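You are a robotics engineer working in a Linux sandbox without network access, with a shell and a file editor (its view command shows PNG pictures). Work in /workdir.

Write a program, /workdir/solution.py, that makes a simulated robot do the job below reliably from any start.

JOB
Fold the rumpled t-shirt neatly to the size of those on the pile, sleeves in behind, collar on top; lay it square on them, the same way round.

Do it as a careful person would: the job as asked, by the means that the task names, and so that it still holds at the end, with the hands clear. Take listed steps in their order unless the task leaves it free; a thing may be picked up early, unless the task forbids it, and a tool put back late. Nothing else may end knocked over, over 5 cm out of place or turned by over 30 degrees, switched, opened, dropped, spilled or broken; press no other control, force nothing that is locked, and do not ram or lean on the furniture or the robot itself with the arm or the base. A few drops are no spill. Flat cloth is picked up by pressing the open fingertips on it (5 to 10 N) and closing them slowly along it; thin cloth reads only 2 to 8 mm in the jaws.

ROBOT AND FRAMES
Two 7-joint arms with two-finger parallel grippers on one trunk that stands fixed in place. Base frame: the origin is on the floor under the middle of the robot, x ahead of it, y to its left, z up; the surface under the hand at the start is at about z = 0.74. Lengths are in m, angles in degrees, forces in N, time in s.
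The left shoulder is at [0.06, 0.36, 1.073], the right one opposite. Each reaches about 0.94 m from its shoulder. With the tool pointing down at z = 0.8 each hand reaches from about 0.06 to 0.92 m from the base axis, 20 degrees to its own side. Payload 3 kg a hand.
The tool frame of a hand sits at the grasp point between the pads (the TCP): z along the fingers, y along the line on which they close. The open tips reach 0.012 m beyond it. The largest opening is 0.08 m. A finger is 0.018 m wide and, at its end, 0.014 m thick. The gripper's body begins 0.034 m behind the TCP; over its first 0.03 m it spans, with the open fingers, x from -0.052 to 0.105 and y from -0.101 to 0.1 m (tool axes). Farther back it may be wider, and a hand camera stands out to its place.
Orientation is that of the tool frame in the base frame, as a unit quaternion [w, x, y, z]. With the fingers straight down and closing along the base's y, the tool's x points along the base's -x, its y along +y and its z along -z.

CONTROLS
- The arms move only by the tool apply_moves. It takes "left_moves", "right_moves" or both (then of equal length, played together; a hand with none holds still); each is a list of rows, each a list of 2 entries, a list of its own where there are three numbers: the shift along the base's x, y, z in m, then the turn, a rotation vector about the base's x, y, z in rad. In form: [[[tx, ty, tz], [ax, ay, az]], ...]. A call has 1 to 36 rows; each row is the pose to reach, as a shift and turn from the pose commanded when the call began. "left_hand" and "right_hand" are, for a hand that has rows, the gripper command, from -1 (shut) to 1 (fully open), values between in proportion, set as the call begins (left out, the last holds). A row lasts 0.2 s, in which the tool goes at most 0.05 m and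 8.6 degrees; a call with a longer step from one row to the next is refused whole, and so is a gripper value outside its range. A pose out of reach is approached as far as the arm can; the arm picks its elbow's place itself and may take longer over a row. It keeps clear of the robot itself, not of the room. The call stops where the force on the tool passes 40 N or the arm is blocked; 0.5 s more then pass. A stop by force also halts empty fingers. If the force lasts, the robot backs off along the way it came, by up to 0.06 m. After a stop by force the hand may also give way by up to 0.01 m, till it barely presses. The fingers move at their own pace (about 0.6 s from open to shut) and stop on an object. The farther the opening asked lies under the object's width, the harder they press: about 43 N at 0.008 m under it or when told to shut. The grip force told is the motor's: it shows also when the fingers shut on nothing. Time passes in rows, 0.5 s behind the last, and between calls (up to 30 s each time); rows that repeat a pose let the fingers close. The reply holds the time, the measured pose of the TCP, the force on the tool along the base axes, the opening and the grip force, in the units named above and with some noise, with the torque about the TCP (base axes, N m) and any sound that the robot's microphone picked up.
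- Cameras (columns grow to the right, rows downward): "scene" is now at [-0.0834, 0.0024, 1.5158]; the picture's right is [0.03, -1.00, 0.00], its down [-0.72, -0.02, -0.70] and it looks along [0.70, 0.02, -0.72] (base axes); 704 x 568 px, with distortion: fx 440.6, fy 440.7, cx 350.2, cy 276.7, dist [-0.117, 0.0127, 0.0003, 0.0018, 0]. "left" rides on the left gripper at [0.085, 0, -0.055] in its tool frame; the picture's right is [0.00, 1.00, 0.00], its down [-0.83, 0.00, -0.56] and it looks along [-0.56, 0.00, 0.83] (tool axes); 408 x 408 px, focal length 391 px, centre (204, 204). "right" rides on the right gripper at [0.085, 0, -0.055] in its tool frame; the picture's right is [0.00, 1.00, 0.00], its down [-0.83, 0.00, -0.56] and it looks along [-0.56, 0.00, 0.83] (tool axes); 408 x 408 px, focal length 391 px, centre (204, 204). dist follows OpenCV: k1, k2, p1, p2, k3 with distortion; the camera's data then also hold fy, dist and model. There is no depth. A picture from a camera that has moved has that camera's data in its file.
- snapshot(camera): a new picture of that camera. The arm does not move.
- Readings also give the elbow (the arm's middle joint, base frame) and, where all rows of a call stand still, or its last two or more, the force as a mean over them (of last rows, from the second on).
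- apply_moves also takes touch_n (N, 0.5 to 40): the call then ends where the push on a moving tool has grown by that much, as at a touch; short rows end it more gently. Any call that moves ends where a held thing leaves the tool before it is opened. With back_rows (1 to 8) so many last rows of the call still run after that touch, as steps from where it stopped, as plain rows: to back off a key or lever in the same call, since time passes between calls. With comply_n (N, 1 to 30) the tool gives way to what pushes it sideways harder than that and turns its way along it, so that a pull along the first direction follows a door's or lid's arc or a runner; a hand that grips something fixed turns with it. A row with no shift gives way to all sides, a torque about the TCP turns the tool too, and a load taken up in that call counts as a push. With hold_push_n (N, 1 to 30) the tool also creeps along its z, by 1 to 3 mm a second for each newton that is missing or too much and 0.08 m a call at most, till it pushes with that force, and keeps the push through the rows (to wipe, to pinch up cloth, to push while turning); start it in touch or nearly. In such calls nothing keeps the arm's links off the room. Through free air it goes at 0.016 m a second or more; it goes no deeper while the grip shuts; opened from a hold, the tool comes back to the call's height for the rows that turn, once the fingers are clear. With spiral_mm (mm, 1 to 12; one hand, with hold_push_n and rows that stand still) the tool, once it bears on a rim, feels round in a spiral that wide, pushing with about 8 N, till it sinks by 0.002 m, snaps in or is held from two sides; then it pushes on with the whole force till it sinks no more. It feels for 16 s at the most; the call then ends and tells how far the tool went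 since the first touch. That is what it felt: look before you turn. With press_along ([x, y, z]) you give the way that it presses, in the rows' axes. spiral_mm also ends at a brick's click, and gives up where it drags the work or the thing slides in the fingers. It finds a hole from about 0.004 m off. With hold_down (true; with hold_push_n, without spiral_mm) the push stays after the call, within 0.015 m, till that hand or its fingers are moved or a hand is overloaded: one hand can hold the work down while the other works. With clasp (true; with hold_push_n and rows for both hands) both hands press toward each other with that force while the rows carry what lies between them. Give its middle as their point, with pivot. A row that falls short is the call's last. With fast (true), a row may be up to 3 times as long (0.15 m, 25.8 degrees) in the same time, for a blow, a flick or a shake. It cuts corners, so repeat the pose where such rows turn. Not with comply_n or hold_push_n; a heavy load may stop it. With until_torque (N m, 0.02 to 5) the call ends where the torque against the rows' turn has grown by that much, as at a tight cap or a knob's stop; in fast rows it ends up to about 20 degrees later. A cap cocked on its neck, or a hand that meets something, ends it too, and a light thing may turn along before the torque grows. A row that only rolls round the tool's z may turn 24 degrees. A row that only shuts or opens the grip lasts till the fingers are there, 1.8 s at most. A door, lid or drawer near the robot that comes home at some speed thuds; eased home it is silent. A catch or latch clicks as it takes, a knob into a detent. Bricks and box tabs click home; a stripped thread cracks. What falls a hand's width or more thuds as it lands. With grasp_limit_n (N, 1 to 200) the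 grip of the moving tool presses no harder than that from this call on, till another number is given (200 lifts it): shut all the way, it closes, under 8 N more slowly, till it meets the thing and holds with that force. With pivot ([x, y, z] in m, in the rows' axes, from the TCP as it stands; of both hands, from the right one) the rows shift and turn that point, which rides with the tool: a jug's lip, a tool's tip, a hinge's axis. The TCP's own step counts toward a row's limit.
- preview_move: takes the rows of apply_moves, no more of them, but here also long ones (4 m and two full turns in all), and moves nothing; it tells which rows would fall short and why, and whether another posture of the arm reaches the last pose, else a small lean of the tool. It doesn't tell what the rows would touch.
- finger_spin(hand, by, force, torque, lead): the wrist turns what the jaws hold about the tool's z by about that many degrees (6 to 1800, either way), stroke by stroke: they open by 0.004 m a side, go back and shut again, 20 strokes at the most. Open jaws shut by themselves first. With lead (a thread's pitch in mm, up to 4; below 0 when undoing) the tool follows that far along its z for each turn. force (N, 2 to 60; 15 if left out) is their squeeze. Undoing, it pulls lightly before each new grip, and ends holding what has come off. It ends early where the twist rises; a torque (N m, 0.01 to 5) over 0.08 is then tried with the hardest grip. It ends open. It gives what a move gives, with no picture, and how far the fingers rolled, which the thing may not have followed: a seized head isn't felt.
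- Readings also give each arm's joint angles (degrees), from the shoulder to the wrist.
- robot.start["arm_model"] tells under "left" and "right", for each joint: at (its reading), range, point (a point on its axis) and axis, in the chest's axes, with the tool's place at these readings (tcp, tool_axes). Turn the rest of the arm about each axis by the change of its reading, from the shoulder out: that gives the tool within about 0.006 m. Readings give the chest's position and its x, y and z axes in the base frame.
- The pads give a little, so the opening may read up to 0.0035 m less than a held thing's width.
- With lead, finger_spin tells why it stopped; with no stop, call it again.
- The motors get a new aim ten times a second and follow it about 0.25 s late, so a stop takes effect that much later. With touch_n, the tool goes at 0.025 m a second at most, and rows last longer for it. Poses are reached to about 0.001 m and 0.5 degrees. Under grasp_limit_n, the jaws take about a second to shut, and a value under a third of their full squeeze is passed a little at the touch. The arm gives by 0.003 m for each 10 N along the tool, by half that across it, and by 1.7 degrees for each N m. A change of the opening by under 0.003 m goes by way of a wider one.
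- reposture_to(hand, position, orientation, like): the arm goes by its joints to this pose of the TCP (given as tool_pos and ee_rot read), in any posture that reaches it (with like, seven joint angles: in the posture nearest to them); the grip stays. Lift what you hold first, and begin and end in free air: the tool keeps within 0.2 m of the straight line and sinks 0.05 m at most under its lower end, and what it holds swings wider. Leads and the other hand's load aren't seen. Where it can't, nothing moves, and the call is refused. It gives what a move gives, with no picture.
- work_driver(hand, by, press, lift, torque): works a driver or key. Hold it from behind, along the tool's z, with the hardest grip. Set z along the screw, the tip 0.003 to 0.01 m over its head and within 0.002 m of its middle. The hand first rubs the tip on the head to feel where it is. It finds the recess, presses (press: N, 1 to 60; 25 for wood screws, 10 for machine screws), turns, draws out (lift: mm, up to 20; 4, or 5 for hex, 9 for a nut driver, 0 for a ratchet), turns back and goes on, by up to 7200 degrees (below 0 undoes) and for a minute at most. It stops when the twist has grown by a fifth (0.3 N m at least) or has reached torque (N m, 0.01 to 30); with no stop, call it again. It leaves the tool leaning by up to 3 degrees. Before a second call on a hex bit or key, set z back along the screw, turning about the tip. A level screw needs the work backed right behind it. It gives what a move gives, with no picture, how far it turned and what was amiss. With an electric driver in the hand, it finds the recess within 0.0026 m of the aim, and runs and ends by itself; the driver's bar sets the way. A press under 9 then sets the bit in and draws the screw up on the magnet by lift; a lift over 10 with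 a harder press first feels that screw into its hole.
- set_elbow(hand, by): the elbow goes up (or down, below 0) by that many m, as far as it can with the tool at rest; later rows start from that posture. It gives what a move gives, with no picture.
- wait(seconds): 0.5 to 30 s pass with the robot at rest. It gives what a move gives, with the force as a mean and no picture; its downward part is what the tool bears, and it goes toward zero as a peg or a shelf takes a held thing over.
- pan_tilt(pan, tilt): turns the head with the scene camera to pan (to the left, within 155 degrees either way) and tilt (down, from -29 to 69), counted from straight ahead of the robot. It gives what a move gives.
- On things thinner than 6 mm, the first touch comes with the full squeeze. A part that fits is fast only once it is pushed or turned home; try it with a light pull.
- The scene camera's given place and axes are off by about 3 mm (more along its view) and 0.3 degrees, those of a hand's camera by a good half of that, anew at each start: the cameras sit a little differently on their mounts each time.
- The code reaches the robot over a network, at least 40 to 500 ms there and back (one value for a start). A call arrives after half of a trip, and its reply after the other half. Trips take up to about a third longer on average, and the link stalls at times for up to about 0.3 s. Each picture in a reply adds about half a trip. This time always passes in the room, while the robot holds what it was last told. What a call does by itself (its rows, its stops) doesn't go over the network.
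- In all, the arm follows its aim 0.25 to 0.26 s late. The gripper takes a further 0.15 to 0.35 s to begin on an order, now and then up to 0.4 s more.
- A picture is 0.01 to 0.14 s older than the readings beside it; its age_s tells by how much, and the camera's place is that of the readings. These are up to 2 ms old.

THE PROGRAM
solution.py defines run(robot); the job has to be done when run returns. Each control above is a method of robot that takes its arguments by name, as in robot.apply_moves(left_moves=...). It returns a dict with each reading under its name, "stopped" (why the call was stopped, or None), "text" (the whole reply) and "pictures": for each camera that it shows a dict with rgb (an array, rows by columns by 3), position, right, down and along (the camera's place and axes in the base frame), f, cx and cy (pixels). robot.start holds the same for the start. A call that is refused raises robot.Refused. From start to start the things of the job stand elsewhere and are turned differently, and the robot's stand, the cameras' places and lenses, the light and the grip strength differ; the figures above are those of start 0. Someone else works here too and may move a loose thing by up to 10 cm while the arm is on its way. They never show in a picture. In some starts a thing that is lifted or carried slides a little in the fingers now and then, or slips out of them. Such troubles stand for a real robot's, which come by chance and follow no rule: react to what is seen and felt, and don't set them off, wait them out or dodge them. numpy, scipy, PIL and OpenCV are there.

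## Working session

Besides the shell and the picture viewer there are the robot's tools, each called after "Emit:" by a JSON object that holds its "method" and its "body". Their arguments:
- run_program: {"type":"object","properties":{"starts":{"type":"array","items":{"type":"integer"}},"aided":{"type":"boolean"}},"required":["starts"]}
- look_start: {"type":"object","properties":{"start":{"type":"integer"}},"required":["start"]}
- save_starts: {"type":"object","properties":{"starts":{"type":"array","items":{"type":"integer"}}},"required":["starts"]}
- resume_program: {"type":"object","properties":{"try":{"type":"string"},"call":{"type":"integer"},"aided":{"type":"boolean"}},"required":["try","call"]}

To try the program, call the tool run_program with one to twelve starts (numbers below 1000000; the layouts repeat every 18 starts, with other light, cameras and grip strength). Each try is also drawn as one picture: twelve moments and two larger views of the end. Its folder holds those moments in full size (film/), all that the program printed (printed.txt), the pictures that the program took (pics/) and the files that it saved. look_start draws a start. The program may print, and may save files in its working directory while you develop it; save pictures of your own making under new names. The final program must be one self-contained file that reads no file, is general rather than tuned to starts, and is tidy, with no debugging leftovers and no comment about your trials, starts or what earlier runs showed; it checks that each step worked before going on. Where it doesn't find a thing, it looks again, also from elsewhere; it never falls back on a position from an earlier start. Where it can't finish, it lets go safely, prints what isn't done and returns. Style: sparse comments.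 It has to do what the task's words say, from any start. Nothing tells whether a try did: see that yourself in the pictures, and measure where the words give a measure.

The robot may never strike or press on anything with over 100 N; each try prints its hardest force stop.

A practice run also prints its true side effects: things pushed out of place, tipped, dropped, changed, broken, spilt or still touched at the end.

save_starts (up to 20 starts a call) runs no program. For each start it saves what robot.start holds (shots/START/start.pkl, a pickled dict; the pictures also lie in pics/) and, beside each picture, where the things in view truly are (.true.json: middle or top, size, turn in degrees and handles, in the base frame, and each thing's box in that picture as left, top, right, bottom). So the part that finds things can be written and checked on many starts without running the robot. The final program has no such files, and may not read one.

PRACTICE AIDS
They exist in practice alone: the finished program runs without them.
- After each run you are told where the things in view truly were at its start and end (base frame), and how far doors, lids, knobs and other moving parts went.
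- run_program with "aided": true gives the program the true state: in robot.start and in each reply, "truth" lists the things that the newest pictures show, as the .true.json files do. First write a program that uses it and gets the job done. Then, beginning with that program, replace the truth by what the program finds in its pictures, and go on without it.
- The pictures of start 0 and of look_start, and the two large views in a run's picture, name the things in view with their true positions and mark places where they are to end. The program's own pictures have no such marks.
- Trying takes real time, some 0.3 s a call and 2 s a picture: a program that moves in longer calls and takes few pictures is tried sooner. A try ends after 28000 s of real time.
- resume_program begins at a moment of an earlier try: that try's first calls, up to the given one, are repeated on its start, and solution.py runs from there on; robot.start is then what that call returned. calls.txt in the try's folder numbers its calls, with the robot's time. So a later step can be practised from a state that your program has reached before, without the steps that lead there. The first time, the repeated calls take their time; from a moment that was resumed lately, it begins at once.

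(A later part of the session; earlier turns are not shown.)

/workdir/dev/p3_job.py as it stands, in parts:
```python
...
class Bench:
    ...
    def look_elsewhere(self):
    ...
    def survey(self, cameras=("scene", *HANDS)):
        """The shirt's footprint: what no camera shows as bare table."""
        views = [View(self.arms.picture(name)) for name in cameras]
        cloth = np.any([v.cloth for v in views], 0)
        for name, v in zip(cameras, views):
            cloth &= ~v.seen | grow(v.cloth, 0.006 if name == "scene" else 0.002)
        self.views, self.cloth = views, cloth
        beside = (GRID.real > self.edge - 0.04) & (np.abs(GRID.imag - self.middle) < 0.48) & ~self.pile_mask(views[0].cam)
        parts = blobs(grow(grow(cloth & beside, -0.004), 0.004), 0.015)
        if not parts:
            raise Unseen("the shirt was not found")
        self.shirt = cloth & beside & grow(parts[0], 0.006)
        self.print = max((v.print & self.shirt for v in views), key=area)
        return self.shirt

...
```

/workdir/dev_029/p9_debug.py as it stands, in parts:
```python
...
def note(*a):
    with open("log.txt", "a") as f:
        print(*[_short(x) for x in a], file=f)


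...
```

```bash
cd /workdir; sed -n 371,740p dev/p3_job.py; cat dev/p9_debug.py; cat dev/rep.sh
```

```text
        self.let_go(HANDS, 0.035)

    def lay_toward(self, width, depth, sweep=0.035):
        """Draw the hanging shirt out toward the robot; the side that faced away ends up on top."""
        near, clear = complex(self.near_line, self.middle), TABLE_Z + depth + 0.04
        far = self.farthest(width, clear, near.real + depth + 0.12)
        touch = TABLE_Z + min(depth, (far - near).real)
        note("lay_toward", near, far, depth)
        self.arms.move(level(far - 0.06, clear, width), *[level(far, clear, width)] * 3, level(far, touch, width),
                       level(near + 0.08, TABLE_Z + 0.07, width, 0), level(near, TABLE_Z + 0.022, width, 0),
                       step=0.04, slack=0.04)
        self.let_go(HANDS, -sweep)

    def edge_plans(self, layout):
        """Plans to take the shirt by a side or by the hem, as far as their corners show."""
        plans, hems, wide = [], {}, layout.covers(BODY_PANEL) > 0.88
        for side in (1, -1):
            hem, armpit, tip, shoulder = (mirrored(CUT[name], side) for name in ("hem", "armpit", "sleeve", "shoulder"))
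            hems[side] = layout.corner("hem", side)
            low = hems[side] or layout.nearest(hem)
            tops = [(layout.corner("sleeve", side) or layout.nearest(tip), tip, 0.45, 0)]
            if wide:
                # Hung from its shoulder the shirt is square; every third time, the sleeve is drawn out instead.
                top = layout.rim(armpit - 0.007j * side, 1) - 0.006 * layout.axis
                tops.append((top, shoulder, 0.4, -3 if self.passes % 3 else 3))
            inward = -1j * side * layout.axis
            shown = layout.shows(hem, armpit)
            awkward = 2 * (wide and (inward.real > 0) != (area(self.print) > 0.001)) + 6 * (shown <= 0.35)
            for top, ideal, depth, cost in tops:
                errors = abs(low - layout.place(hem)), abs(top - layout.place(ideal))
                if max(errors) < 0.07 and shown > 0.2:
                    along = unit(top - low)
                    ends = low + along * (0.016 - 0.003j * side), top - along * (0.006 + 0.012j * side)
                    taut = max(abs(ends[0] - ends[1]) + 0.006, abs(ideal - hem) - 0.015)
                    plans += self.pair_plans(*ends, cost=cost + awkward + 40 * sum(errors), taut=taut, depth=depth)
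        if None not in hems.values() and not wide:
            along = unit(hems[1] - hems[-1])
            ends = [hems[side] - 0.016 * side * along + 0.003 * layout.axis for side in (1, -1)]
            plans += self.pair_plans(*ends, cost=4, taut=2 * CUT["hem"].imag - 0.026, depth=LENGTH)
        return plans

    def shake_out(self):
        """Hang the shirt from a corner and from the point farthest from it, and lay it down."""
        hand = self.take_corner()
        self.trail(hand)
        self.take_tip(OTHER[hand])
        self.lay_away(self.hang(0.56, HANG_Z), self.hanging()[0])

    def spread(self, layout):
        plan = layout.score > 0.3 and self.run_of_passes < 6 and self.best_plan(self.edge_plans(layout))
        if plan:
            note("STEP edge", plan["cost"], plan["taut"], plan["depth"])
            self.pinch(plan["poses"])
            self.passes, self.run_of_passes, self.run_of_shakes = self.passes + 1, self.run_of_passes + 1, 0
            width, depth = self.hang(plan["taut"], TABLE_Z + plan["depth"] + 0.07), plan["depth"]
            room = self.farthest(width, TABLE_Z + 0.03, 1.0).real - max(self.edge - 0.07, NEAREST_X - 0.03)
            lay = self.lay_away if self.hanging()[1] and room > depth else self.lay_toward
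            lay(width, depth)
        else:
            note("STEP ends")
            self.shake_out()
            self.run_of_passes, self.run_of_shakes = 0, self.run_of_shakes + 1

    def put_down(self):
        """Lay whatever the hands still hold on the free strip and open them."""
        arms = self.arms
        held = [h for h in HANDS if arms.holds(h)]
        with contextlib.suppress(Trouble):
            if held and arms.pose(held[0]).z > TABLE_Z + 0.15:
                if len(held) == 1:
                    self.stand_aside(OTHER[held[0]])
                    self.trail(held[0])
                else:
                    width = abs(arms.pose("left").p - arms.pose("right").p)
                    arms.move(level(complex(self.edge + 0.2, self.middle), arms.pose("left").z, width), slack=0.1)
        with contextlib.suppress(Trouble):
            held = [h for h in HANDS if arms.holds(h)]
            if held:
                arms.move({h: leaning(h, arms.pose(h).but(z=min(arms.pose(h).z, TABLE_Z + 0.09))) for h in held}, slack=0.1)
        with contextlib.suppress(Trouble):
            if arms.shut:
                self.let_go(list(arms.shut))


# ---------------------------------------------------------------- folding

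def arc(poses, travel, height):
    """Stops that carry each held edge by its travel, over a crease half way."""
    route = []
    for angle in np.radians(np.arange(20, 181, 20)):
        s, rise = (1 - np.cos(angle)) / 2, abs(np.sin(angle)) ** 0.7
        lifts = {h: rise * min(0.42 * abs(travel(p.p)), height) + 0.014 * s for h, p in poses.items()}
        route.append(spaced({h: leaning(h, p.but(p=p.p + s * travel(p.p), z=p.z + lifts[h])) for h, p in poses.items()}))
    return route


def moved(poses, shift, turn=0):
    return {h: p.but(p=p.p + shift, yaw=p.yaw + turn) for h, p in poses.items()}


def close_pair(centre, z, width, across, more=0):
    """Both hands close together on one line, leaned in so far that the wrists clear each other."""
    return level(centre, z, width, np.degrees(np.arcsin((0.227 - width) / 0.4)) + more, across)


class Job(Spreader):
    def __init__(self, robot):
        super().__init__(robot)
        self.folds, self.steps, self.axis = 0, 0, None

    @property
    def half(self):
        return self.pile.width / 2 + 0.001

    def crease_plans(self, layout, side):
        """Plans to take the flat shirt on the line of one side's fold, so that this side will hang away from the robot."""
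        hem, top = (layout.rim(complex(0.2, side * (self.half + out)), end) for end, out in ((-1, 0.004), (1, 0.008)))
        ends_show = abs(layout.local(hem).real) < 0.015 and abs(top - hem) > 0.385 and layout.covers(SLEEVES[side]) > 0.4
        note("crease?", side, ends_show, layout.local(hem).real, abs(top - hem), layout.covers(SLEEVES[side]), layout.corner("hem", side, 0.02))
        if not (ends_show and (layout.corner("hem", side, 0.02) or self.passes > 3)):
            return []
        return [plan for plan in self.pair_plans(hem + 0.014 * layout.axis, top - 0.016 * layout.axis)
                if side * dot(plan["poses"]["left"].p - plan["poses"]["right"].p, layout.axis) < 0]

    def fold_first_side(self, layout):
        """Hang the shirt from the crease, so that the flap falls against its back, and lay it down on its front."""
        lies_flat = layout.covers(BODY_PANEL) > 0.93 and layout.excess() < 0.003 and area(self.print) > 0.6 * self.sun_area
        plan = lies_flat and self.best_plan(self.crease_plans(layout, 1) + self.crease_plans(layout, -1))
        if not plan:
            return self.spread(layout)
        note("STEP crease", plan["cost"])
        depth = CUT["sleeve"].imag + self.half
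        self.pinch(plan["poses"])
        self.folds, self.run_of_passes, self.run_of_shakes = 1, 0, 0
        self.lay_toward(self.hang(0.395, TABLE_Z + depth + 0.07), depth, 0.025)

    def turn_over(self, plans, travel, height):
        """Pinch by the best of the plans and lay the held edge down where travel takes it."""
        plan = self.best_plan(plans, lambda poses: arc(poses, travel, height))
        if not plan:
            raise Trouble("the next fold is out of reach")
        note("STEP turn", self.folds, plan["cost"], [(h, p.p, p.yaw, p.lean) for h, p in plan["poses"].items()])
        held = self.pinch(plan["poses"])
        self.folds += 1
        self.arms.move(*arc(held, travel, height), step=0.03, slack=0.025)
        self.let_go(list(held), 0.03 * unit(travel(next(iter(held.values())).p)))

    def fold_second_side(self, layout):
        side = np.sign(layout.shape.centre.imag)
        inward = -1j * side * layout.axis
        hem = layout.rim(layout.local(layout.rim(0.1 + 0.14j * side, -1)).real + 0.016, 1j * side)
        sleeve = layout.corner("sleeve", side, 0.05) or layout.rim(CUT["sleeve"].real, 1j * side)
        first = np.mean([abs(layout.local(layout.rim(x, -1j * side)).imag) for x in (0.08, 0.16, 0.24, 0.32)])
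        crease = layout.place(1j * side * (1.5 * self.half - first / 2))
        plans = self.pair_plans(hem + 0.002 * inward, sleeve + 0.01 * inward, inward, 45)
        plans += self.pair_plans(hem + 0.002 * inward, layout.rim(0.29 + 0.18j * side, 1) - 0.012 * layout.axis, inward, 45, 5)
        # The pinch draws the shirt toward the hands, and the bend takes up some cloth.
        self.turn_over(plans, lambda p: inward * (2 * dot(crease - p, inward) - 0.044), 0.09)

    def fold_in_half(self, layout):
        """Lay the hem on the shoulders, by its two corners or else by its middle."""
        left, right = (layout.local(layout.rim(0.03, 1j * side)).imag - 0.016 * side for side in (1, -1))
        a, b, middle = (layout.rim(complex(0.1, y), -1) + inset * layout.axis
                        for y, inset in ((left, 0.006), (right, 0.006), ((left + right) / 2, 0.014)))
        plans = self.pair_plans(a, b, layout.axis, 15)
        for hand in HANDS:
            plans += self.pinch_plans({hand: (middle, layout.axis)}, 15, 10)
        shoulders = layout.place(0.388)
        self.turn_over(plans, lambda p: layout.axis * dot(shoulders - p, layout.axis), 0.12)

    def swivel(self, box, goal):
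        """Turn the folded shirt on the table, under the open fingertips, until its collar points to the robot."""
        turn = heading(-self.pile.axis / box.axis)
        plans = [plan for hand in HANDS for plan in self.pinch_plans({hand: (box.centre, 1j * box.axis)}, 90)
                 if plan["poses"][hand].lean == 0 and abs(plan["poses"][hand].yaw + turn + 70 * SIDE[hand]) < 110]
        plan = self.best_plan(plans, lambda poses: [moved(poses, goal - box.centre, turn)])
        if not plan:
            raise Trouble("the folded shirt is out of reach")
        note("STEP swivel", turn, [(h, p.p, p.yaw) for h, p in plan["poses"].items()])
        self.axis = -self.pile.axis
        self.touch(self.hover(plan["poses"], 0.08), 4)
        end = moved({h: self.arms.pose(h) for h in plan["poses"]}, goal - box.centre, turn)
        self.arms.move(end, step=0.012, hold_push_n=4)
        self.arms.move(above(end, 0.07))

    def lift_route(self, poses, drop):
        """Stops that raise the folded shirt by its fold, its print away from the robot."""
        between = poses["left"].p - poses["right"].p
        centre, width, across = poses["right"].p + between / 2, abs(between) + 0.003, unit(between)
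        back = 0.6j * across * drop
        route = [close_pair(centre + back * (1 - np.cos(a)), TABLE_Z + TIP + drop * np.sin(a), width, across, 4)
                 for a in np.radians((20, 45, 70, 90))]
        return route + [close_pair(centre + back, self.pile_z + drop + 0.05, width, 1j * self.pile.axis, 4)]

    def lay_route(self, width, drop, shift=0j):
        """Stops that lay the hanging shirt on the pile, or where that would stand after a shift."""
        axis = self.pile.axis
        rest = self.pile.centre + shift + axis * (0.025 - drop / 2 + 0.002j)
        path = [(0.8, drop + 0.05), (1, drop + 0.05), (1, drop + 0.05), (1, drop + 0.005), (0.75, 0.75 * drop + 0.01),
                (0.5, 0.5 * drop + 0.015), (0.25, 0.25 * drop + 0.026), (0, 0.04)]
        return [close_pair(rest + s * (drop + 0.002) * axis, self.pile_z + z, width, 1j * axis, 4 * (s > 0)) for s, z in path]

    def shortfall(self, width, drop):
        """How far to the left the pile has to go for both hands to lay the shirt on it."""
        for shift in 1j * self.pile.axis * np.arange(0, 0.2, 0.01):
            if all(map(feasible, self.lay_route(width, drop, shift))):
                return shift + 0.03 * unit(shift)
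        raise Trouble("the pile is out of reach")

    def carry_plan(self, box, width, drop):
        """The plan to take the folded shirt by both ends of its fold, through all its layers, which keeps it flat."""
        poses = close_pair(box.fold + 0.019 * box.axis, TABLE_Z + TIP, width, -1j * box.axis)
        plans = [{"cost": 0, "poses": poses}] if all(map(self.clears_pile, poses.values())) else []
        return self.best_plan(plans, lambda poses: self.lift_route(poses, drop))

    def carry(self, plan, drop):
        note("STEP carry", plan["cost"], [(h, p.p, p.yaw, p.lean) for h, p in plan["poses"].items()])
        held = self.pinch(plan["poses"], 0.052, (8, 9, 9), 0.005, self.axis)
        note("GRIP", *[1000 * self.arms.width(h) for h in HANDS])
        self.folds = 4
        self.arms.move(*self.lift_route(held, drop), step=0.04, slack=0.03)
        shift = self.pile_shift(self.arms.picture("scene"))
        if shift and abs(shift) > 0.008:
            note("shift", shift)
            self.shift_pile(shift)
        self.arms.move(*self.lay_route(abs(held["left"].p - held["right"].p) + 0.003, drop), step=0.035, slack=0.02)
        peek(self, "laid")
        self.let_go(HANDS, -0.035 * self.pile.axis, 0.028)

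    def deliver(self, layout):
        """Do the next of these: turn the folded shirt to the robot, bring the pile within reach, carry it over."""
        box = Box(layout)
        note("package", box.width, box.length, heading(box.axis), area(self.shirt))
        peek(self, "package", "left")
        width, drop = min(box.width, self.pile.width + 0.013) - 0.05, box.length - 0.028
        turned, shift = dot(box.axis, -self.pile.axis) > 0.9, self.shortfall(width + 0.003, drop)
        plan = turned and not shift and self.carry_plan(box, width, drop)
        if plan:
            self.carry(plan, drop)
        elif turned and shift:
            note("STEP bring", shift)
            self.bring_pile(shift)
        else:
            y = max(min(0, self.middle + 0.05), (self.pile.centre + shift).imag + 0.325)
            self.swivel(box, complex(max(self.edge + 0.15, NEAREST_X + 0.1), y))

    def inspect(self, play):
        """The height of the shirt on top of the pile, the middle of its print, and what is amiss with it."""
        self.park()
        try:
            view, z = self.top_view(self.pile.centre)
        except Unseen:
            return self.pile_z + 0.03, self.sun, "does not lie print up"
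        sun, size = min(view.suns(), key=lambda s: abs(s[0] - self.sun), default=(self.sun, 0))
        mask = grow(grow(view.cloth & (np.abs(GRID - self.pile.centre) < 0.25), -0.004), 0.004)
        turn = heading(view.rays(sun) / self.rays) / RAYS
        off = sun - self.sun - 0.008 * self.pile.axis
        low, high = np.percentile(pairs((GRID[mask] - self.pile.centre) / self.pile.axis), (0.5, 99.5), 0)
        spare = np.array([-low, high]) - [self.pile.length / 2, self.pile.width / 2]
        flaws = {"is creased": size < 0.72 * self.sun_area or z > self.pile_z + 0.045,
                 "is not square": abs(turn) > play or abs(off) > 0.02,
                 "stands out over the others": spare.max() > 0.026 or spare.sum(0).max() > 0.038}
        note("FINAL", z - self.pile_z, off / self.pile.axis, turn, spare.ravel().tolist(), size / self.sun_area, abs(view.rays(sun) / self.rays), [k for k, v in flaws.items() if v])
        return z, sun, " and ".join(flaw for flaw, found in flaws.items() if found)

    def take_off(self, point, z):
        """Lift the top shirt off the pile and lay it on the free strip."""
        poses = {hand: Pose(point, z + TIP, -90 * SIDE[hand]) for hand in HANDS}
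        hand = "left" if span("left", poses["left"]) < ARM_SPAN - 0.03 else "right"
        held, spot = self.pinch({hand: poses[hand]})[hand], complex(self.edge + 0.18, self.middle)
        self.folds = self.passes = 0
        route = [held.but(z=HANG_Z), held.but(p=spot + 0.08j, z=HANG_Z - 0.08), held.but(p=spot + 0.08j, z=TABLE_Z + 0.3),
                 held.but(p=spot - 0.1j, z=TABLE_Z + 0.07)]
        self.arms.move(*[{hand: leaning(hand, pose)} for pose in route], slack=0.05)
        self.let_go([hand])

    def settle(self):
        """True if the shirt lies well on the pile; else it goes back to the table."""
        z, point, flaw = self.inspect(8)
        if self.home and not flaw:
            self.return_pile()
            # The whole pile turns a little as it slides.
            z, point, flaw = self.inspect(14)
        if z < self.pile_z + 0.008:
            self.folds = 0
            raise Trouble("the shirt is not on the pile")
        if flaw and self.arms.now["clock"] > LAST_START:
            raise Spent(f"the shirt on the pile {flaw}")
        if flaw:
            note("STEP take off", flaw)
            self.take_off(point, z)
        return not flaw

    def recognise(self, folds):
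        """The shirt's layout if it lies as it should after so many folds."""
        if folds == 1:
            layouts = [Layout(self.shirt, FLAT.sides_in(self.half, [side])) for side in (1, -1)]
        else:
            layouts = [Layout(self.shirt, FLAT.sides_in(self.half) if folds == 2 else FOLDED, self.axis)]
        layout = max(layouts, key=lambda f: f.match)
        note("check", folds, layout.match, layout.misfit(), area(self.print), heading(layout.axis),
             [round(abs(layout.rim(x, 1j) - layout.rim(x, -1j)), 3) for x in (0.03, 0.1, 0.2, 0.3, 0.37)])
        draw(self, f"fold{folds}", [], layout)
        limit = 0.03 if self.passes >= 6 else 0.027 if folds == 1 else 0.021
        return layout if layout.misfit() < limit and area(self.print) < 0.002 else None

    def step(self):
        """Look, and do the next thing; True when the shirt lies as it should."""
        if self.pile is None:
            self.find_room()
        if self.folds == 4:
            return self.settle()
        if self.folds < 3:
            self.return_pile()
        self.park()
        shift = self.pile_shift(self.arms.picture("scene"))
        if shift and abs(shift) > 0.012:
            note("pile moved", shift)
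            self.measure_pile(self.pile.centre + shift)
        self.survey()
        for folds in (self.folds, self.folds - 1):
            layout = folds > 0 and self.steps < 9 and self.recognise(folds)
            if layout:
                self.folds, self.steps, self.axis = folds, self.steps + 1, layout.axis
                (self.fold_second_side, self.fold_in_half, self.deliver)[folds - 1](layout)
                return False
        self.folds = self.steps = 0
        layout = Layout(self.shirt)
        note("layout", layout.score, layout.match, layout.covers(BODY_PANEL), layout.excess(), area(self.print))
        draw(self, "survey", [c[0] for c in layout.corners], layout)
        self.fold_first_side(layout)
        return False

    def work(self):
        """Go on step by step; gives what is left undone, if anything."""
        while self.arms.now["clock"] < TIME_LIMIT:
            try:
                if self.step():
                    return None
                self.troubles = 0
            except Spent as why:
                return str(why)
            except Exception as why:
                note("TROUBLE", why, "" if isinstance(why, Trouble) else __import__("traceback").format_exc())
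                self.put_down()
                self.troubles += 1
                if self.troubles == 12:
                    return f"the shirt does not lie folded on the pile ({why})"
                if isinstance(why, Unseen):
                    self.look_elsewhere()
                    self.folds = 4 if self.pile else 0
        return "the shirt is not folded and checked on the pile in the time allowed"


def run(robot):
    job = Job(robot)
    undone = [job.work()]
    job.return_pile()
    undone.append(job.home and "the pile is not back in its place")
    with contextlib.suppress(Trouble):
        job.park()
    print("Not done: " + "; ".join(filter(None, undone)) + "." if any(undone) else "The shirt lies folded on the pile.")


# ---- development only
import time as _time
_count = [0, 0]


def _short(x):
    if isinstance(x, (list, tuple)):
        return "[" + ",".join(str(_short(y)) for y in x) + "]"
    return np.round(x, 3) if isinstance(x, (complex, float)) else x


def note(*a):
    with open("log.txt", "a") as f:
        print(*[_short(x) for x in a], file=f)


import os as _os, random as _random
_rng = _random.Random(_os.urandom(8))
_picks = {}
_defaults = {'cinset': (0.008, 0.02)}


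def pick(name, *values):
    if name not in _picks:
        _picks[name] = _rng.choice(values or _defaults[name])
        note("pick", name, _picks[name])
    return _picks[name]


def peek(job, tag, *cameras):
    for name in cameras or ("scene",):
        cam = job.arms.call("snapshot", camera=name)["pictures"][name]
        _count[1] += 1
        im = cam["rgb"][:, :, ::-1]
        if name == "scene":
            u, v, _ = project(cam, np.array([job.edge + 0.2, job.middle - 0.08, 0.85]))
            u, v = int(np.clip(u, 170, 704 - 170)), int(np.clip(v, 135, 568 - 135))
            im = im[v - 135:v + 135, u - 170:u + 170]
        cv2.imwrite(f"d{_count[1]:02d}_{tag}_{name}.png", (255 * (im / 255) ** 0.7).astype(np.uint8))


def draw(job, tag, points=(), layout=None, lines=()):
    _count[1] += 1
    rgb = job.views[0].rgb.copy()
    for v in job.views[1:]:
        if area(v.seen & job.shirt) > 0.93 * area(job.shirt):
            rgb[v.seen] = v.rgb[v.seen]
    im = (255 * (rgb[:, :, ::-1].clip(0, 255) / 255) ** 0.75).astype(np.uint8).copy()
    im[cells(Outline.of(job.shirt).points[::2])] = (0, 0, 255)
    if layout is not None:
        im[cells(layout.place(layout.shape.line.points))] = (255, 255, 255)
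    for l in lines:
        im[cells(Outline(np.array(l)).points)] = (255, 0, 0)
    for p in points:
        i, j = cells(p)
        cv2.circle(im, (int(j), int(i)), 3, (255, 0, 255), 1)
    i, j = cells(complex(job.edge, job.middle))
    im = im[max(i - 30, 0):i + 290, max(j - 225, 0):j + 175][::-1, ::-1]
    cv2.imwrite(f"d{_count[1]:02d}_{tag}.png", im)
    np.savez_compressed(f"d{_count[1]:02d}_{tag}.npz", shirt=job.shirt, print=job.print, edge=job.edge, middle=job.middle)
    note("draw", _count[1], tag, "after call", _count[0])


_plain = Arms.call


def _logged(self, name, **args):
    t = _time.time()
    r = _plain(self, name, **args)
    _count[0] += 1
    if name != "snapshot":
        extra = [l[:200] for l in r["text"].splitlines() if "short" in l or "sound" in l]
        note(f"[{_count[0]}] {name[:5]} t={r.get('clock')} real={_time.time() - t:.0f} {(r.get('stopped') or '')[:70]} {extra or ''}",
             *[f"{h[0]}:{np.round(self.position(h), 3).tolist()} w={self.now[h + '_grip_width'] * 1000:.1f} F={self.now[h + '_wrist_force']} e={np.round(self.now[h + '_elbow'], 2).tolist()}" for h in HANDS])
    return r


Arms.call = _logged
#!/bin/bash
cd /workdir; files=""
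for d in runs/$1_start*; do s=${d##*start}; echo "== $s" $(grep -E '^STEP' $d/log.txt | awk '{printf "%s ", $2}'); grep -E '^(FINAL|TROUBLE|REPINCH|pushed|GRIP|STEP take)' $d/log.txt | cut -c1-200 | uniq -c
x=$(ls $d/d*_top_*.png | sort -V | tail -1); n=/tmp/${s}_$(basename $x | cut -d_ -f1).png; cp $x $n; files="$files $n"; done
python3 dev/mont.py /tmp/m.png 4 408 $files
```

```bash
cd /workdir; cat dev/ed.py; python3 - <<'E'
import sys; sys.path.insert(0,'dev')
import re
p='dev/p3_job.py'; s=open(p).read()
a='''            note("STEP take off", flaw)
'''
assert a in s
s=s.replace(a, a+'''            print(f"The shirt {flaw}; folding it again.")
''')
a='''                if isinstance(why, Unseen):
                    self.look_elsewhere()
'''
assert a in s
s=s.replace(a,'''                print(f"Trying again: {why}.")
'''+a)
a='''        self.views, self.cloth = views, cloth
'''
assert a in s
s=s.replace(a,'''        self.cloth = cloth
        note_views(self, views)
''')
open(p,'w').write(s)
open('dev/p9_debug.py','a').write('''

def note_views(job, views):
    job.views = views
''')
E
cat > dev/clean.py <<'E'
import ast, sys
src = "".join(open(f"/workdir/dev/{n}.py").read() for n in ("p1_core", "p2_arms", "p3_job"))
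drop = set()
for node in ast.walk(ast.parse(src)):
    if isinstance(node, ast.Expr) and isinstance(node.value, ast.Call) and getattr(node.value.func, "id", "") in ("note", "peek", "draw", "note_views"):
        drop |= set(range(node.lineno, node.end_lineno + 1))
out = "".join(l for i, l in enumerate(src.splitlines(True), 1) if i not in drop).rstrip() + "\n"
ast.parse(out)
open(sys.argv[1] if len(sys.argv) > 1 else "/workdir/solution.py", "w").write(out)
E
python3 dev/clean.py; python3 -m py_compile solution.py; wc -l solution.py; python3 -m pyflakes solution.py 2>&1 | head
python3 - <<'E'
import ast, re, collections, builtins
s=open('/workdir/solution.py').read(); t=ast.parse(s)
# unused definitions / attributes / locals
words=collections.Counter(re.findall(r'[A-Za-z_]\w*', s))
for n in ast.walk(t):
    if isinstance(n,(ast.FunctionDef,ast.ClassDef)) and words[n.name]<2: print('unused def',n.name)
st={n.attr for n in ast.walk(t) if isinstance(n,ast.Attribute) and isinstance(n.ctx,ast.Store)}
ld={n.attr for n in ast.walk(t) if isinstance(n,ast.Attribute) and isinstance(n.ctx,ast.Load)}
print('attrs never read',st-ld)
for f in ast.walk(t):
    if isinstance(f,ast.FunctionDef):
        a={n.id for n in ast.walk(f) if isinstance(n,ast.Name) and isinstance(n.ctx,ast.Store)}|{x.arg for x in f.args.args}
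        b={n.id for n in ast.walk(f) if isinstance(n,ast.Name) and isinstance(n.ctx,ast.Load)}
        if a-b-{'_','self'}: print(f.name,a-b-{'_','self'})
allst={n.id for n in ast.walk(t) if isinstance(n,ast.Name) and isinstance(n.ctx,ast.Store)}|{n.name for n in ast.walk(t) if isinstance(n,(ast.FunctionDef,ast.ClassDef))}|{n.arg for n in ast.walk(t) if isinstance(n,ast.arg)}
allld={n.id for n in ast.walk(t) if isinstance(n,ast.Name) and isinstance(n.ctx,ast.Load)}
print('undefined',allld-allst-set(dir(builtins)))
print('unused names',allst-allld-ld)
print(max(map(len,s.splitlines())))
E
```

```text
def sub(path, old, new):
    s=open(path).read(); assert s.count(old)==1,(path,old,s.count(old)); open(path,'w').write(s.replace(old,new))
def between(path, a, b, new):
    s=open(path).read(); i=s.index(a); j=s.index(b,i) if b else len(s); open(path,'w').write(s[:i]+new+s[j:])
P1,P2,P3,P9='/workdir/dev/p1_core.py','/workdir/dev/p2_arms.py','/workdir/dev/p3_job.py','/workdir/dev/p9_debug.py'
1315 solution.py
python3.13: No module named pyflakes
unused def run
attrs never read set()
undefined {'itertools', 'ndimage', 'contextlib', 'Rotation', 'functools', 'np', 'cKDTree', 'why', 'cv2'}
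unused names {'run', '_'}
128
```

```bash
cd /workdir; rm -rf dev_030; cp -r dev dev_030; cp solution.py dev_030/solution_clean.py
```

```text
(no output)
```

Emit:
{"method": "run_program", "body": {"starts": [270,271,272,273,274,275,276,277,278,279,280,281]}}

```text
start 270: the program ran to its end; ended at 223 s after 142 calls; force stops 0; side effects: none; picture: runs/030_start270/film.png
truly, at the start (base frame, m): teal t-shirt middle [0.662, -0.037, 0.762]; folded teal t-shirt middle [0.615, -0.329, 0.771], turned -89.0 degrees; folded teal t-shirt middle [0.625, -0.325, 0.75], turned -91.0 degrees; power resistor block middle [0.565, -0.541, 0.762], turned -90.0 degrees; capacitor block middle [0.63, -0.541, 0.766], turned -90.0 degrees; switch block middle [0.725, 0.405, 0.749], turned -90.0 degrees; diode block middle [0.695, -0.541, 0.76], turned 90.0 degrees; diode block middle [0.565, -0.593, 0.76], turned -90.0 degrees; saddle clip middle [0.785, 0.405, 0.749], turned -90.0 degrees; toggle block middle [0.63, -0.593, 0.765], turned 90.0 degrees
truly, at the end (base frame, m): teal t-shirt middle [0.598, -0.325, 0.796]; folded teal t-shirt middle [0.615, -0.329, 0.771], turned -89.0 degrees; folded teal t-shirt middle [0.625, -0.325, 0.75], turned -91.0 degrees; switch block middle [0.725, 0.405, 0.749], turned -90.0 degrees; saddle clip middle [0.785, 0.405, 0.749], turned -90.0 degrees
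The shirt lies folded on the pile.

start 271: the program ran to its end; ended at 271 s after 143 calls; force stops 0; side effects: none; picture: runs/030_start271/film.png
truly, at the start (base frame, m): teal t-shirt middle [0.593, -0.026, 0.762]; folded teal t-shirt middle [0.515, -0.33, 0.771], turned -89.0 degrees; folded teal t-shirt middle [0.525, -0.326, 0.75], turned -91.0 degrees; capacitor block middle [0.53, -0.541, 0.766], turned -90.0 degrees; power resistor block middle [0.465, -0.541, 0.762], turned -90.0 degrees; diode block middle [0.595, -0.541, 0.76], turned 90.0 degrees; yellow lamp block middle [0.66, -0.541, 0.763], turned -90.0 degrees; switch block middle [0.625, 0.405, 0.749], turned -90.0 degrees; toggle block middle [0.53, -0.593, 0.765], turned 90.0 degrees; saddle clip middle [0.685, 0.405, 0.749], turned -90.0 degrees; diode block middle [0.465, -0.593, 0.76], turned -90.0 degrees; dimmer block middle [0.595, -0.593, 0.764], turned -90.0 degrees; power resistor block middle [0.725, -0.541, 0.762], turned -90.0 degrees; buzzer block middle [0.66, -0.593, 0.762], turned -90.0 degrees; buggy motor middle [0.755, 0.432, 0.747], turned 180.0 degrees
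truly, at the end (base frame, m): teal t-shirt middle [0.501, -0.321, 0.796]; folded teal t-shirt middle [0.515, -0.33, 0.771], turned -89.0 degrees; folded teal t-shirt middle [0.525, -0.326, 0.75], turned -91.0 degrees; switch block middle [0.625, 0.405, 0.749], turned -90.0 degrees; saddle clip middle [0.685, 0.405, 0.749], turned -90.0 degrees
The shirt lies folded on the pile.

start 272: the program ran to its end; ended at 270 s after 140 calls; force stops 0; side effects: none; picture: runs/030_start272/film.png
truly, at the start (base frame, m): teal t-shirt middle [0.675, -0.027, 0.762]; folded teal t-shirt middle [0.615, -0.28, 0.771], turned -89.0 degrees; switch block middle [0.725, 0.455, 0.749], turned -90.0 degrees; folded teal t-shirt middle [0.625, -0.276, 0.75], turned -91.0 degrees; saddle clip middle [0.785, 0.455, 0.749], turned -90.0 degrees; buggy motor middle [0.855, 0.482, 0.747], turned 180.0 degrees; power resistor block middle [0.565, -0.491, 0.762], turned -90.0 degrees; capacitor block middle [0.63, -0.491, 0.766], turned -90.0 degrees; pusher propeller middle [0.935, 0.44, 0.746], turned -90.0 degrees
truly, at the end (base frame, m): teal t-shirt middle [0.607, -0.28, 0.797]; folded teal t-shirt middle [0.615, -0.28, 0.771], turned -89.0 degrees; folded teal t-shirt middle [0.625, -0.276, 0.75], turned -91.0 degrees; switch block middle [0.725, 0.455, 0.749], turned -90.0 degrees; saddle clip middle [0.785, 0.455, 0.749], turned -90.0 degrees
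The shirt lies folded on the pile.

start 273: the program ran to its end; ended at 229 s after 142 calls; force stops 0; side effects: none; picture: runs/030_start273/film.png
truly, at the start (base frame, m): teal t-shirt middle [0.649, 0.061, 0.762]; folded teal t-shirt middle [0.565, -0.23, 0.771], turned -89.0 degrees; folded teal t-shirt middle [0.575, -0.226, 0.75], turned -91.0 degrees; diode block middle [0.645, -0.441, 0.76], turned 90.0 degrees; capacitor block middle [0.58, -0.441, 0.766], turned -90.0 degrees; yellow lamp block middle [0.71, -0.441, 0.763], turned -90.0 degrees; power resistor block middle [0.515, -0.441, 0.762], turned -90.0 degrees; power resistor block middle [0.775, -0.441, 0.762], turned -90.0 degrees; dimmer block middle [0.645, -0.493, 0.764], turned -90.0 degrees; toggle block middle [0.58, -0.493, 0.765], turned 90.0 degrees; switch block middle [0.675, 0.505, 0.749], turned -90.0 degrees; buzzer block middle [0.71, -0.493, 0.762], turned -90.0 degrees; diode block middle [0.515, -0.493, 0.76], turned -90.0 degrees; saddle clip middle [0.735, 0.505, 0.749], turned -90.0 degrees; bulb block middle [0.775, -0.493, 0.766], turned 90.0 degrees
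truly, at the end (base frame, m): teal t-shirt middle [0.551, -0.226, 0.795]; folded teal t-shirt middle [0.565, -0.23, 0.771], turned -89.0 degrees; folded teal t-shirt middle [0.575, -0.226, 0.75], turned -91.0 degrees; switch block middle [0.675, 0.505, 0.749], turned -90.0 degrees; saddle clip middle [0.735, 0.505, 0.749], turned -90.0 degrees
The shirt lies folded on the pile.

start 274: the program ran to its end; ended at 278 s after 168 calls; force stops 0; side effects: none; picture: runs/030_start274/film.png
truly, at the start (base frame, m): teal t-shirt middle [0.58, -0.037, 0.762]; folded teal t-shirt middle [0.565, -0.279, 0.771], turned -89.0 degrees; folded teal t-shirt middle [0.575, -0.275, 0.75], turned -91.0 degrees; capacitor block middle [0.58, -0.491, 0.766], turned -90.0 degrees; diode block middle [0.645, -0.491, 0.76], turned 90.0 degrees; power resistor block middle [0.515, -0.491, 0.762], turned -90.0 degrees; yellow lamp block middle [0.71, -0.491, 0.763], turned -90.0 degrees; toggle block middle [0.58, -0.543, 0.765], turned 90.0 degrees; dimmer block middle [0.645, -0.543, 0.764], turned -90.0 degrees; power resistor block middle [0.775, -0.491, 0.762], turned -90.0 degrees; diode block middle [0.515, -0.543, 0.76], turned -90.0 degrees; buzzer block middle [0.71, -0.543, 0.762], turned -90.0 degrees; switch block middle [0.675, 0.455, 0.749], turned -90.0 degrees; bulb block middle [0.775, -0.543, 0.766], turned 90.0 degrees; saddle clip middle [0.735, 0.455, 0.749], turned -90.0 degrees
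truly, at the end (base frame, m): teal t-shirt middle [0.554, -0.274, 0.796]; folded teal t-shirt middle [0.565, -0.279, 0.771], turned -89.0 degrees; folded teal t-shirt middle [0.575, -0.275, 0.75], turned -91.0 degrees; switch block middle [0.675, 0.455, 0.749], turned -90.0 degrees; saddle clip middle [0.735, 0.455, 0.749], turned -90.0 degrees
The shirt lies folded on the pile.

start 275: the program ran to its end; ended at 250 s after 144 calls; force stops 1, the hardest at 40 N; side effects: none; picture: runs/030_start275/film.png
truly, at the start (base frame, m): teal t-shirt middle [0.719, 0.063, 0.762]; folded teal t-shirt middle [0.665, -0.28, 0.771], turned -89.0 degrees; folded teal t-shirt middle [0.675, -0.276, 0.75], turned -91.0 degrees; power resistor block middle [0.615, -0.491, 0.762], turned -90.0 degrees; capacitor block middle [0.68, -0.491, 0.766], turned -90.0 degrees; switch block middle [0.775, 0.455, 0.749], turned -90.0 degrees; diode block middle [0.615, -0.543, 0.76], turned -90.0 degrees; diode block middle [0.745, -0.491, 0.76], turned 90.0 degrees; toggle block middle [0.68, -0.543, 0.765], turned 90.0 degrees; saddle clip middle [0.835, 0.455, 0.749], turned -90.0 degrees
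truly, at the end (base frame, m): teal t-shirt middle [0.662, -0.275, 0.798]; folded teal t-shirt middle [0.665, -0.28, 0.771], turned -89.0 degrees; folded teal t-shirt middle [0.675, -0.276, 0.75], turned -91.0 degrees; switch block middle [0.775, 0.455, 0.749], turned -90.0 degrees; saddle clip middle [0.835, 0.455, 0.749], turned -90.0 degrees
The shirt lies folded on the pile.

start 276: the program ran to its end; ended at 233 s after 143 calls; force stops 0; side effects: none; picture: runs/030_start276/film.png
truly, at the start (base frame, m): teal t-shirt middle [0.531, -0.027, 0.762]; folded teal t-shirt middle [0.465, -0.33, 0.771], turned -89.0 degrees; folded teal t-shirt middle [0.475, -0.325, 0.75], turned -91.0 degrees; saddle clip middle [0.635, 0.405, 0.749], turned -90.0 degrees; switch block middle [0.575, 0.405, 0.749], turned -90.0 degrees; buggy motor middle [0.705, 0.432, 0.747], turned -180.0 degrees; pusher propeller middle [0.785, 0.39, 0.746], turned -90.0 degrees; diode block middle [0.545, -0.541, 0.76], turned 90.0 degrees; capacitor block middle [0.48, -0.541, 0.766], turned -90.0 degrees; yellow lamp block middle [0.61, -0.541, 0.763], turned -90.0 degrees; power resistor block middle [0.415, -0.541, 0.762], turned -90.0 degrees; power resistor block middle [0.675, -0.541, 0.762], turned -90.0 degrees; roof panel middle [0.785, 0.512, 0.754], turned -90.0 degrees; dimmer block middle [0.545, -0.593, 0.764], turned -90.0 degrees
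truly, at the end (base frame, m): teal t-shirt middle [0.445, -0.324, 0.794]; folded teal t-shirt middle [0.465, -0.33, 0.771], turned -89.0 degrees; folded teal t-shirt middle [0.475, -0.325, 0.75], turned -91.0 degrees; switch block middle [0.575, 0.405, 0.749], turned -90.0 degrees; saddle clip middle [0.635, 0.405, 0.749], turned -90.0 degrees
The shirt lies folded on the pile.

start 277: the program ran to its end; ended at 229 s after 142 calls; force stops 0; side effects: none; picture: runs/030_start277/film.png
truly, at the start (base frame, m): teal t-shirt middle [0.676, -0.011, 0.762]; folded teal t-shirt middle [0.615, -0.279, 0.771], turned -89.0 degrees; folded teal t-shirt middle [0.625, -0.275, 0.75], turned -91.0 degrees; switch block middle [0.725, 0.455, 0.749], turned -90.0 degrees; power resistor block middle [0.565, -0.491, 0.762], turned -90.0 degrees; saddle clip middle [0.785, 0.455, 0.749], turned -90.0 degrees; capacitor block middle [0.63, -0.491, 0.766], turned -90.0 degrees; diode block middle [0.695, -0.491, 0.76], turned 90.0 degrees; diode block middle [0.565, -0.543, 0.76], turned -90.0 degrees; yellow lamp block middle [0.76, -0.491, 0.763], turned -90.0 degrees; toggle block middle [0.63, -0.543, 0.765], turned 90.0 degrees; buggy motor middle [0.855, 0.482, 0.747], turned -180.0 degrees; dimmer block middle [0.695, -0.543, 0.764], turned -90.0 degrees
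truly, at the end (base frame, m): teal t-shirt middle [0.604, -0.274, 0.796]; folded teal t-shirt middle [0.615, -0.279, 0.771], turned -89.0 degrees; folded teal t-shirt middle [0.625, -0.275, 0.75], turned -91.0 degrees; switch block middle [0.725, 0.455, 0.749], turned -90.0 degrees; saddle clip middle [0.785, 0.455, 0.749], turned -90.0 degrees
The shirt lies folded on the pile.

start 278: the program ran to its end; ended at 273 s after 144 calls; force stops 0; side effects: none; picture: runs/030_start278/film.png
truly, at the start (base frame, m): teal t-shirt middle [0.59, -0.116, 0.762]; folded teal t-shirt middle [0.515, -0.43, 0.771], turned -89.0 degrees; switch block middle [0.625, 0.305, 0.749], turned -90.0 degrees; saddle clip middle [0.685, 0.305, 0.749], turned -90.0 degrees; folded teal t-shirt middle [0.525, -0.426, 0.75], turned -91.0 degrees; buggy motor middle [0.755, 0.332, 0.747], turned 180.0 degrees; pusher propeller middle [0.835, 0.29, 0.746], turned -90.0 degrees
truly, at the end (base frame, m): teal t-shirt middle [0.504, -0.429, 0.795]; folded teal t-shirt middle [0.515, -0.43, 0.771], turned -89.0 degrees; folded teal t-shirt middle [0.525, -0.426, 0.75], turned -91.0 degrees; switch block middle [0.625, 0.305, 0.749], turned -90.0 degrees; saddle clip middle [0.685, 0.305, 0.749], turned -90.0 degrees
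The shirt lies folded on the pile.

start 279: the program ran to its end; ended at 408 s after 223 calls; force stops 0; side effects: none; picture: runs/030_start279/film.png
truly, at the start (base frame, m): teal t-shirt middle [0.693, -0.079, 0.762]; folded teal t-shirt middle [0.665, -0.379, 0.771], turned -89.0 degrees; folded teal t-shirt middle [0.675, -0.375, 0.75], turned -91.0 degrees; power resistor block middle [0.615, -0.591, 0.762], turned -90.0 degrees; capacitor block middle [0.68, -0.591, 0.766], turned -90.0 degrees; switch block middle [0.775, 0.355, 0.749], turned -90.0 degrees; diode block middle [0.745, -0.591, 0.76], turned 90.0 degrees; diode block middle [0.615, -0.643, 0.76], turned -90.0 degrees; toggle block middle [0.68, -0.643, 0.765], turned 90.0 degrees; saddle clip middle [0.835, 0.355, 0.749], turned -90.0 degrees; yellow lamp block middle [0.81, -0.591, 0.763], turned -90.0 degrees; dimmer block middle [0.745, -0.643, 0.764], turned -90.0 degrees
truly, at the end (base frame, m): teal t-shirt middle [0.644, -0.376, 0.796]; folded teal t-shirt middle [0.663, -0.378, 0.771], turned -90.0 degrees; folded teal t-shirt middle [0.671, -0.382, 0.75], turned -91.0 degrees; switch block middle [0.775, 0.355, 0.749], turned -90.0 degrees; saddle clip middle [0.835, 0.355, 0.749], turned -90.0 degrees
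Trying again: the cloth slipped out of a hand.
The shirt lies folded on the pile.

start 280: the program ran to its end; ended at 338 s after 187 calls; force stops 0; side effects: none; picture: runs/030_start280/film.png
truly, at the start (base frame, m): teal t-shirt middle [0.459, -0.016, 0.762]; folded teal t-shirt middle [0.465, -0.33, 0.771], turned -89.0 degrees; folded teal t-shirt middle [0.475, -0.326, 0.75], turned -91.0 degrees; diode block middle [0.545, -0.541, 0.76], turned 90.0 degrees; yellow lamp block middle [0.61, -0.541, 0.763], turned -90.0 degrees; capacitor block middle [0.48, -0.541, 0.766], turned -90.0 degrees; power resistor block middle [0.675, -0.541, 0.762], turned -90.0 degrees; power resistor block middle [0.415, -0.541, 0.762], turned -90.0 degrees; dimmer block middle [0.545, -0.593, 0.764], turned -90.0 degrees; buzzer block middle [0.61, -0.593, 0.762], turned -90.0 degrees; toggle block middle [0.48, -0.593, 0.765], turned 90.0 degrees; bulb block middle [0.675, -0.593, 0.766], turned 90.0 degrees; diode block middle [0.415, -0.593, 0.76], turned -90.0 degrees; saddle clip middle [0.635, 0.405, 0.749], turned -90.0 degrees; switch block middle [0.575, 0.405, 0.749], turned -90.0 degrees; buggy motor middle [0.705, 0.432, 0.747], turned 180.0 degrees
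truly, at the end (base frame, m): teal t-shirt middle [0.461, -0.328, 0.795]; folded teal t-shirt middle [0.465, -0.33, 0.771], turned -89.0 degrees; folded teal t-shirt middle [0.475, -0.326, 0.75], turned -91.0 degrees; switch block middle [0.575, 0.405, 0.749], turned -90.0 degrees; saddle clip middle [0.635, 0.405, 0.749], turned -90.0 degrees
The shirt lies folded on the pile.

start 281: the program ran to its end; ended at 374 s after 192 calls; force stops 0; side effects: none; picture: runs/030_start281/film.png
truly, at the start (base frame, m): teal t-shirt middle [0.64, -0.182, 0.762]; folded teal t-shirt middle [0.615, -0.48, 0.771], turned -89.0 degrees; folded teal t-shirt middle [0.625, -0.476, 0.75], turned -91.0 degrees
truly, at the end (base frame, m): teal t-shirt middle [0.596, -0.479, 0.794]; folded teal t-shirt middle [0.614, -0.48, 0.771], turned -89.0 degrees; folded teal t-shirt middle [0.624, -0.483, 0.75], turned -90.0 degrees; switch block middle [0.725, 0.255, 0.749], turned -90.0 degrees; saddle clip middle [0.785, 0.255, 0.749], turned -90.0 degrees
The shirt lies folded on the pile.
```

```bash
cd /workdir; ls runs/030_start270 runs/030_start270/film; ls runs/030_start270/pics | tail -12; cat dev/mont.py
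```

```text
runs/030_start270:
calls.txt
film
film.png
pics
printed.txt
solution.py

runs/030_start270/film:
00_0s.png
01_12s.png
02_34s.png
03_54s.png
04_65s.png
05_86s.png
06_106s.png
07_126s.png
08_145s.png
09_169s.png
10_197s.png
11_223s.png
147_right.json
147_right.png
150_left.json
150_left.png
151_right.json
151_right.png
157_scene.json
157_scene.png
164_right.json
164_right.png
166_right.json
166_right.png
import sys,cv2,numpy as np
out,cols,size=sys.argv[1],int(sys.argv[2]),int(sys.argv[3])
ims=[]
for f in sys.argv[4:]:
    im=cv2.imread(f); s=size/im.shape[1]
    im=cv2.resize(im,None,fx=s,fy=s,interpolation=cv2.INTER_CUBIC if s>1 else cv2.INTER_AREA)
    cv2.putText(im,f.split('/')[-1][:-4],(3,14),0,0.45,(0,0,255),1); ims.append(im)
H=max(i.shape[0] for i in ims)
ims=[cv2.copyMakeBorder(i,0,H-i.shape[0],0,size-i.shape[1],0) for i in ims]
while len(ims)%cols: ims.append(ims[0]*0)
cv2.imwrite(out,np.vstack([np.hstack(ims[i:i+cols]) for i in range(0,len(ims),cols)]))
```

```bash
cd /workdir; cat > dev/rep2.sh <<'E'
#!/bin/bash
cd /workdir; files=""
for d in runs/$1_start*; do s=${d##*start}; x=$(ls $d/pics/*_right.png $d/pics/*_left.png | sort -V | tail -1); n=/tmp/s${s}.png; cp $x $n; files="$files $n"; done
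python3 dev/mont.py /tmp/m.png 4 408 $files
E
chmod +x dev/rep2.sh; dev/rep2.sh 030
```

```text
(no output)
```

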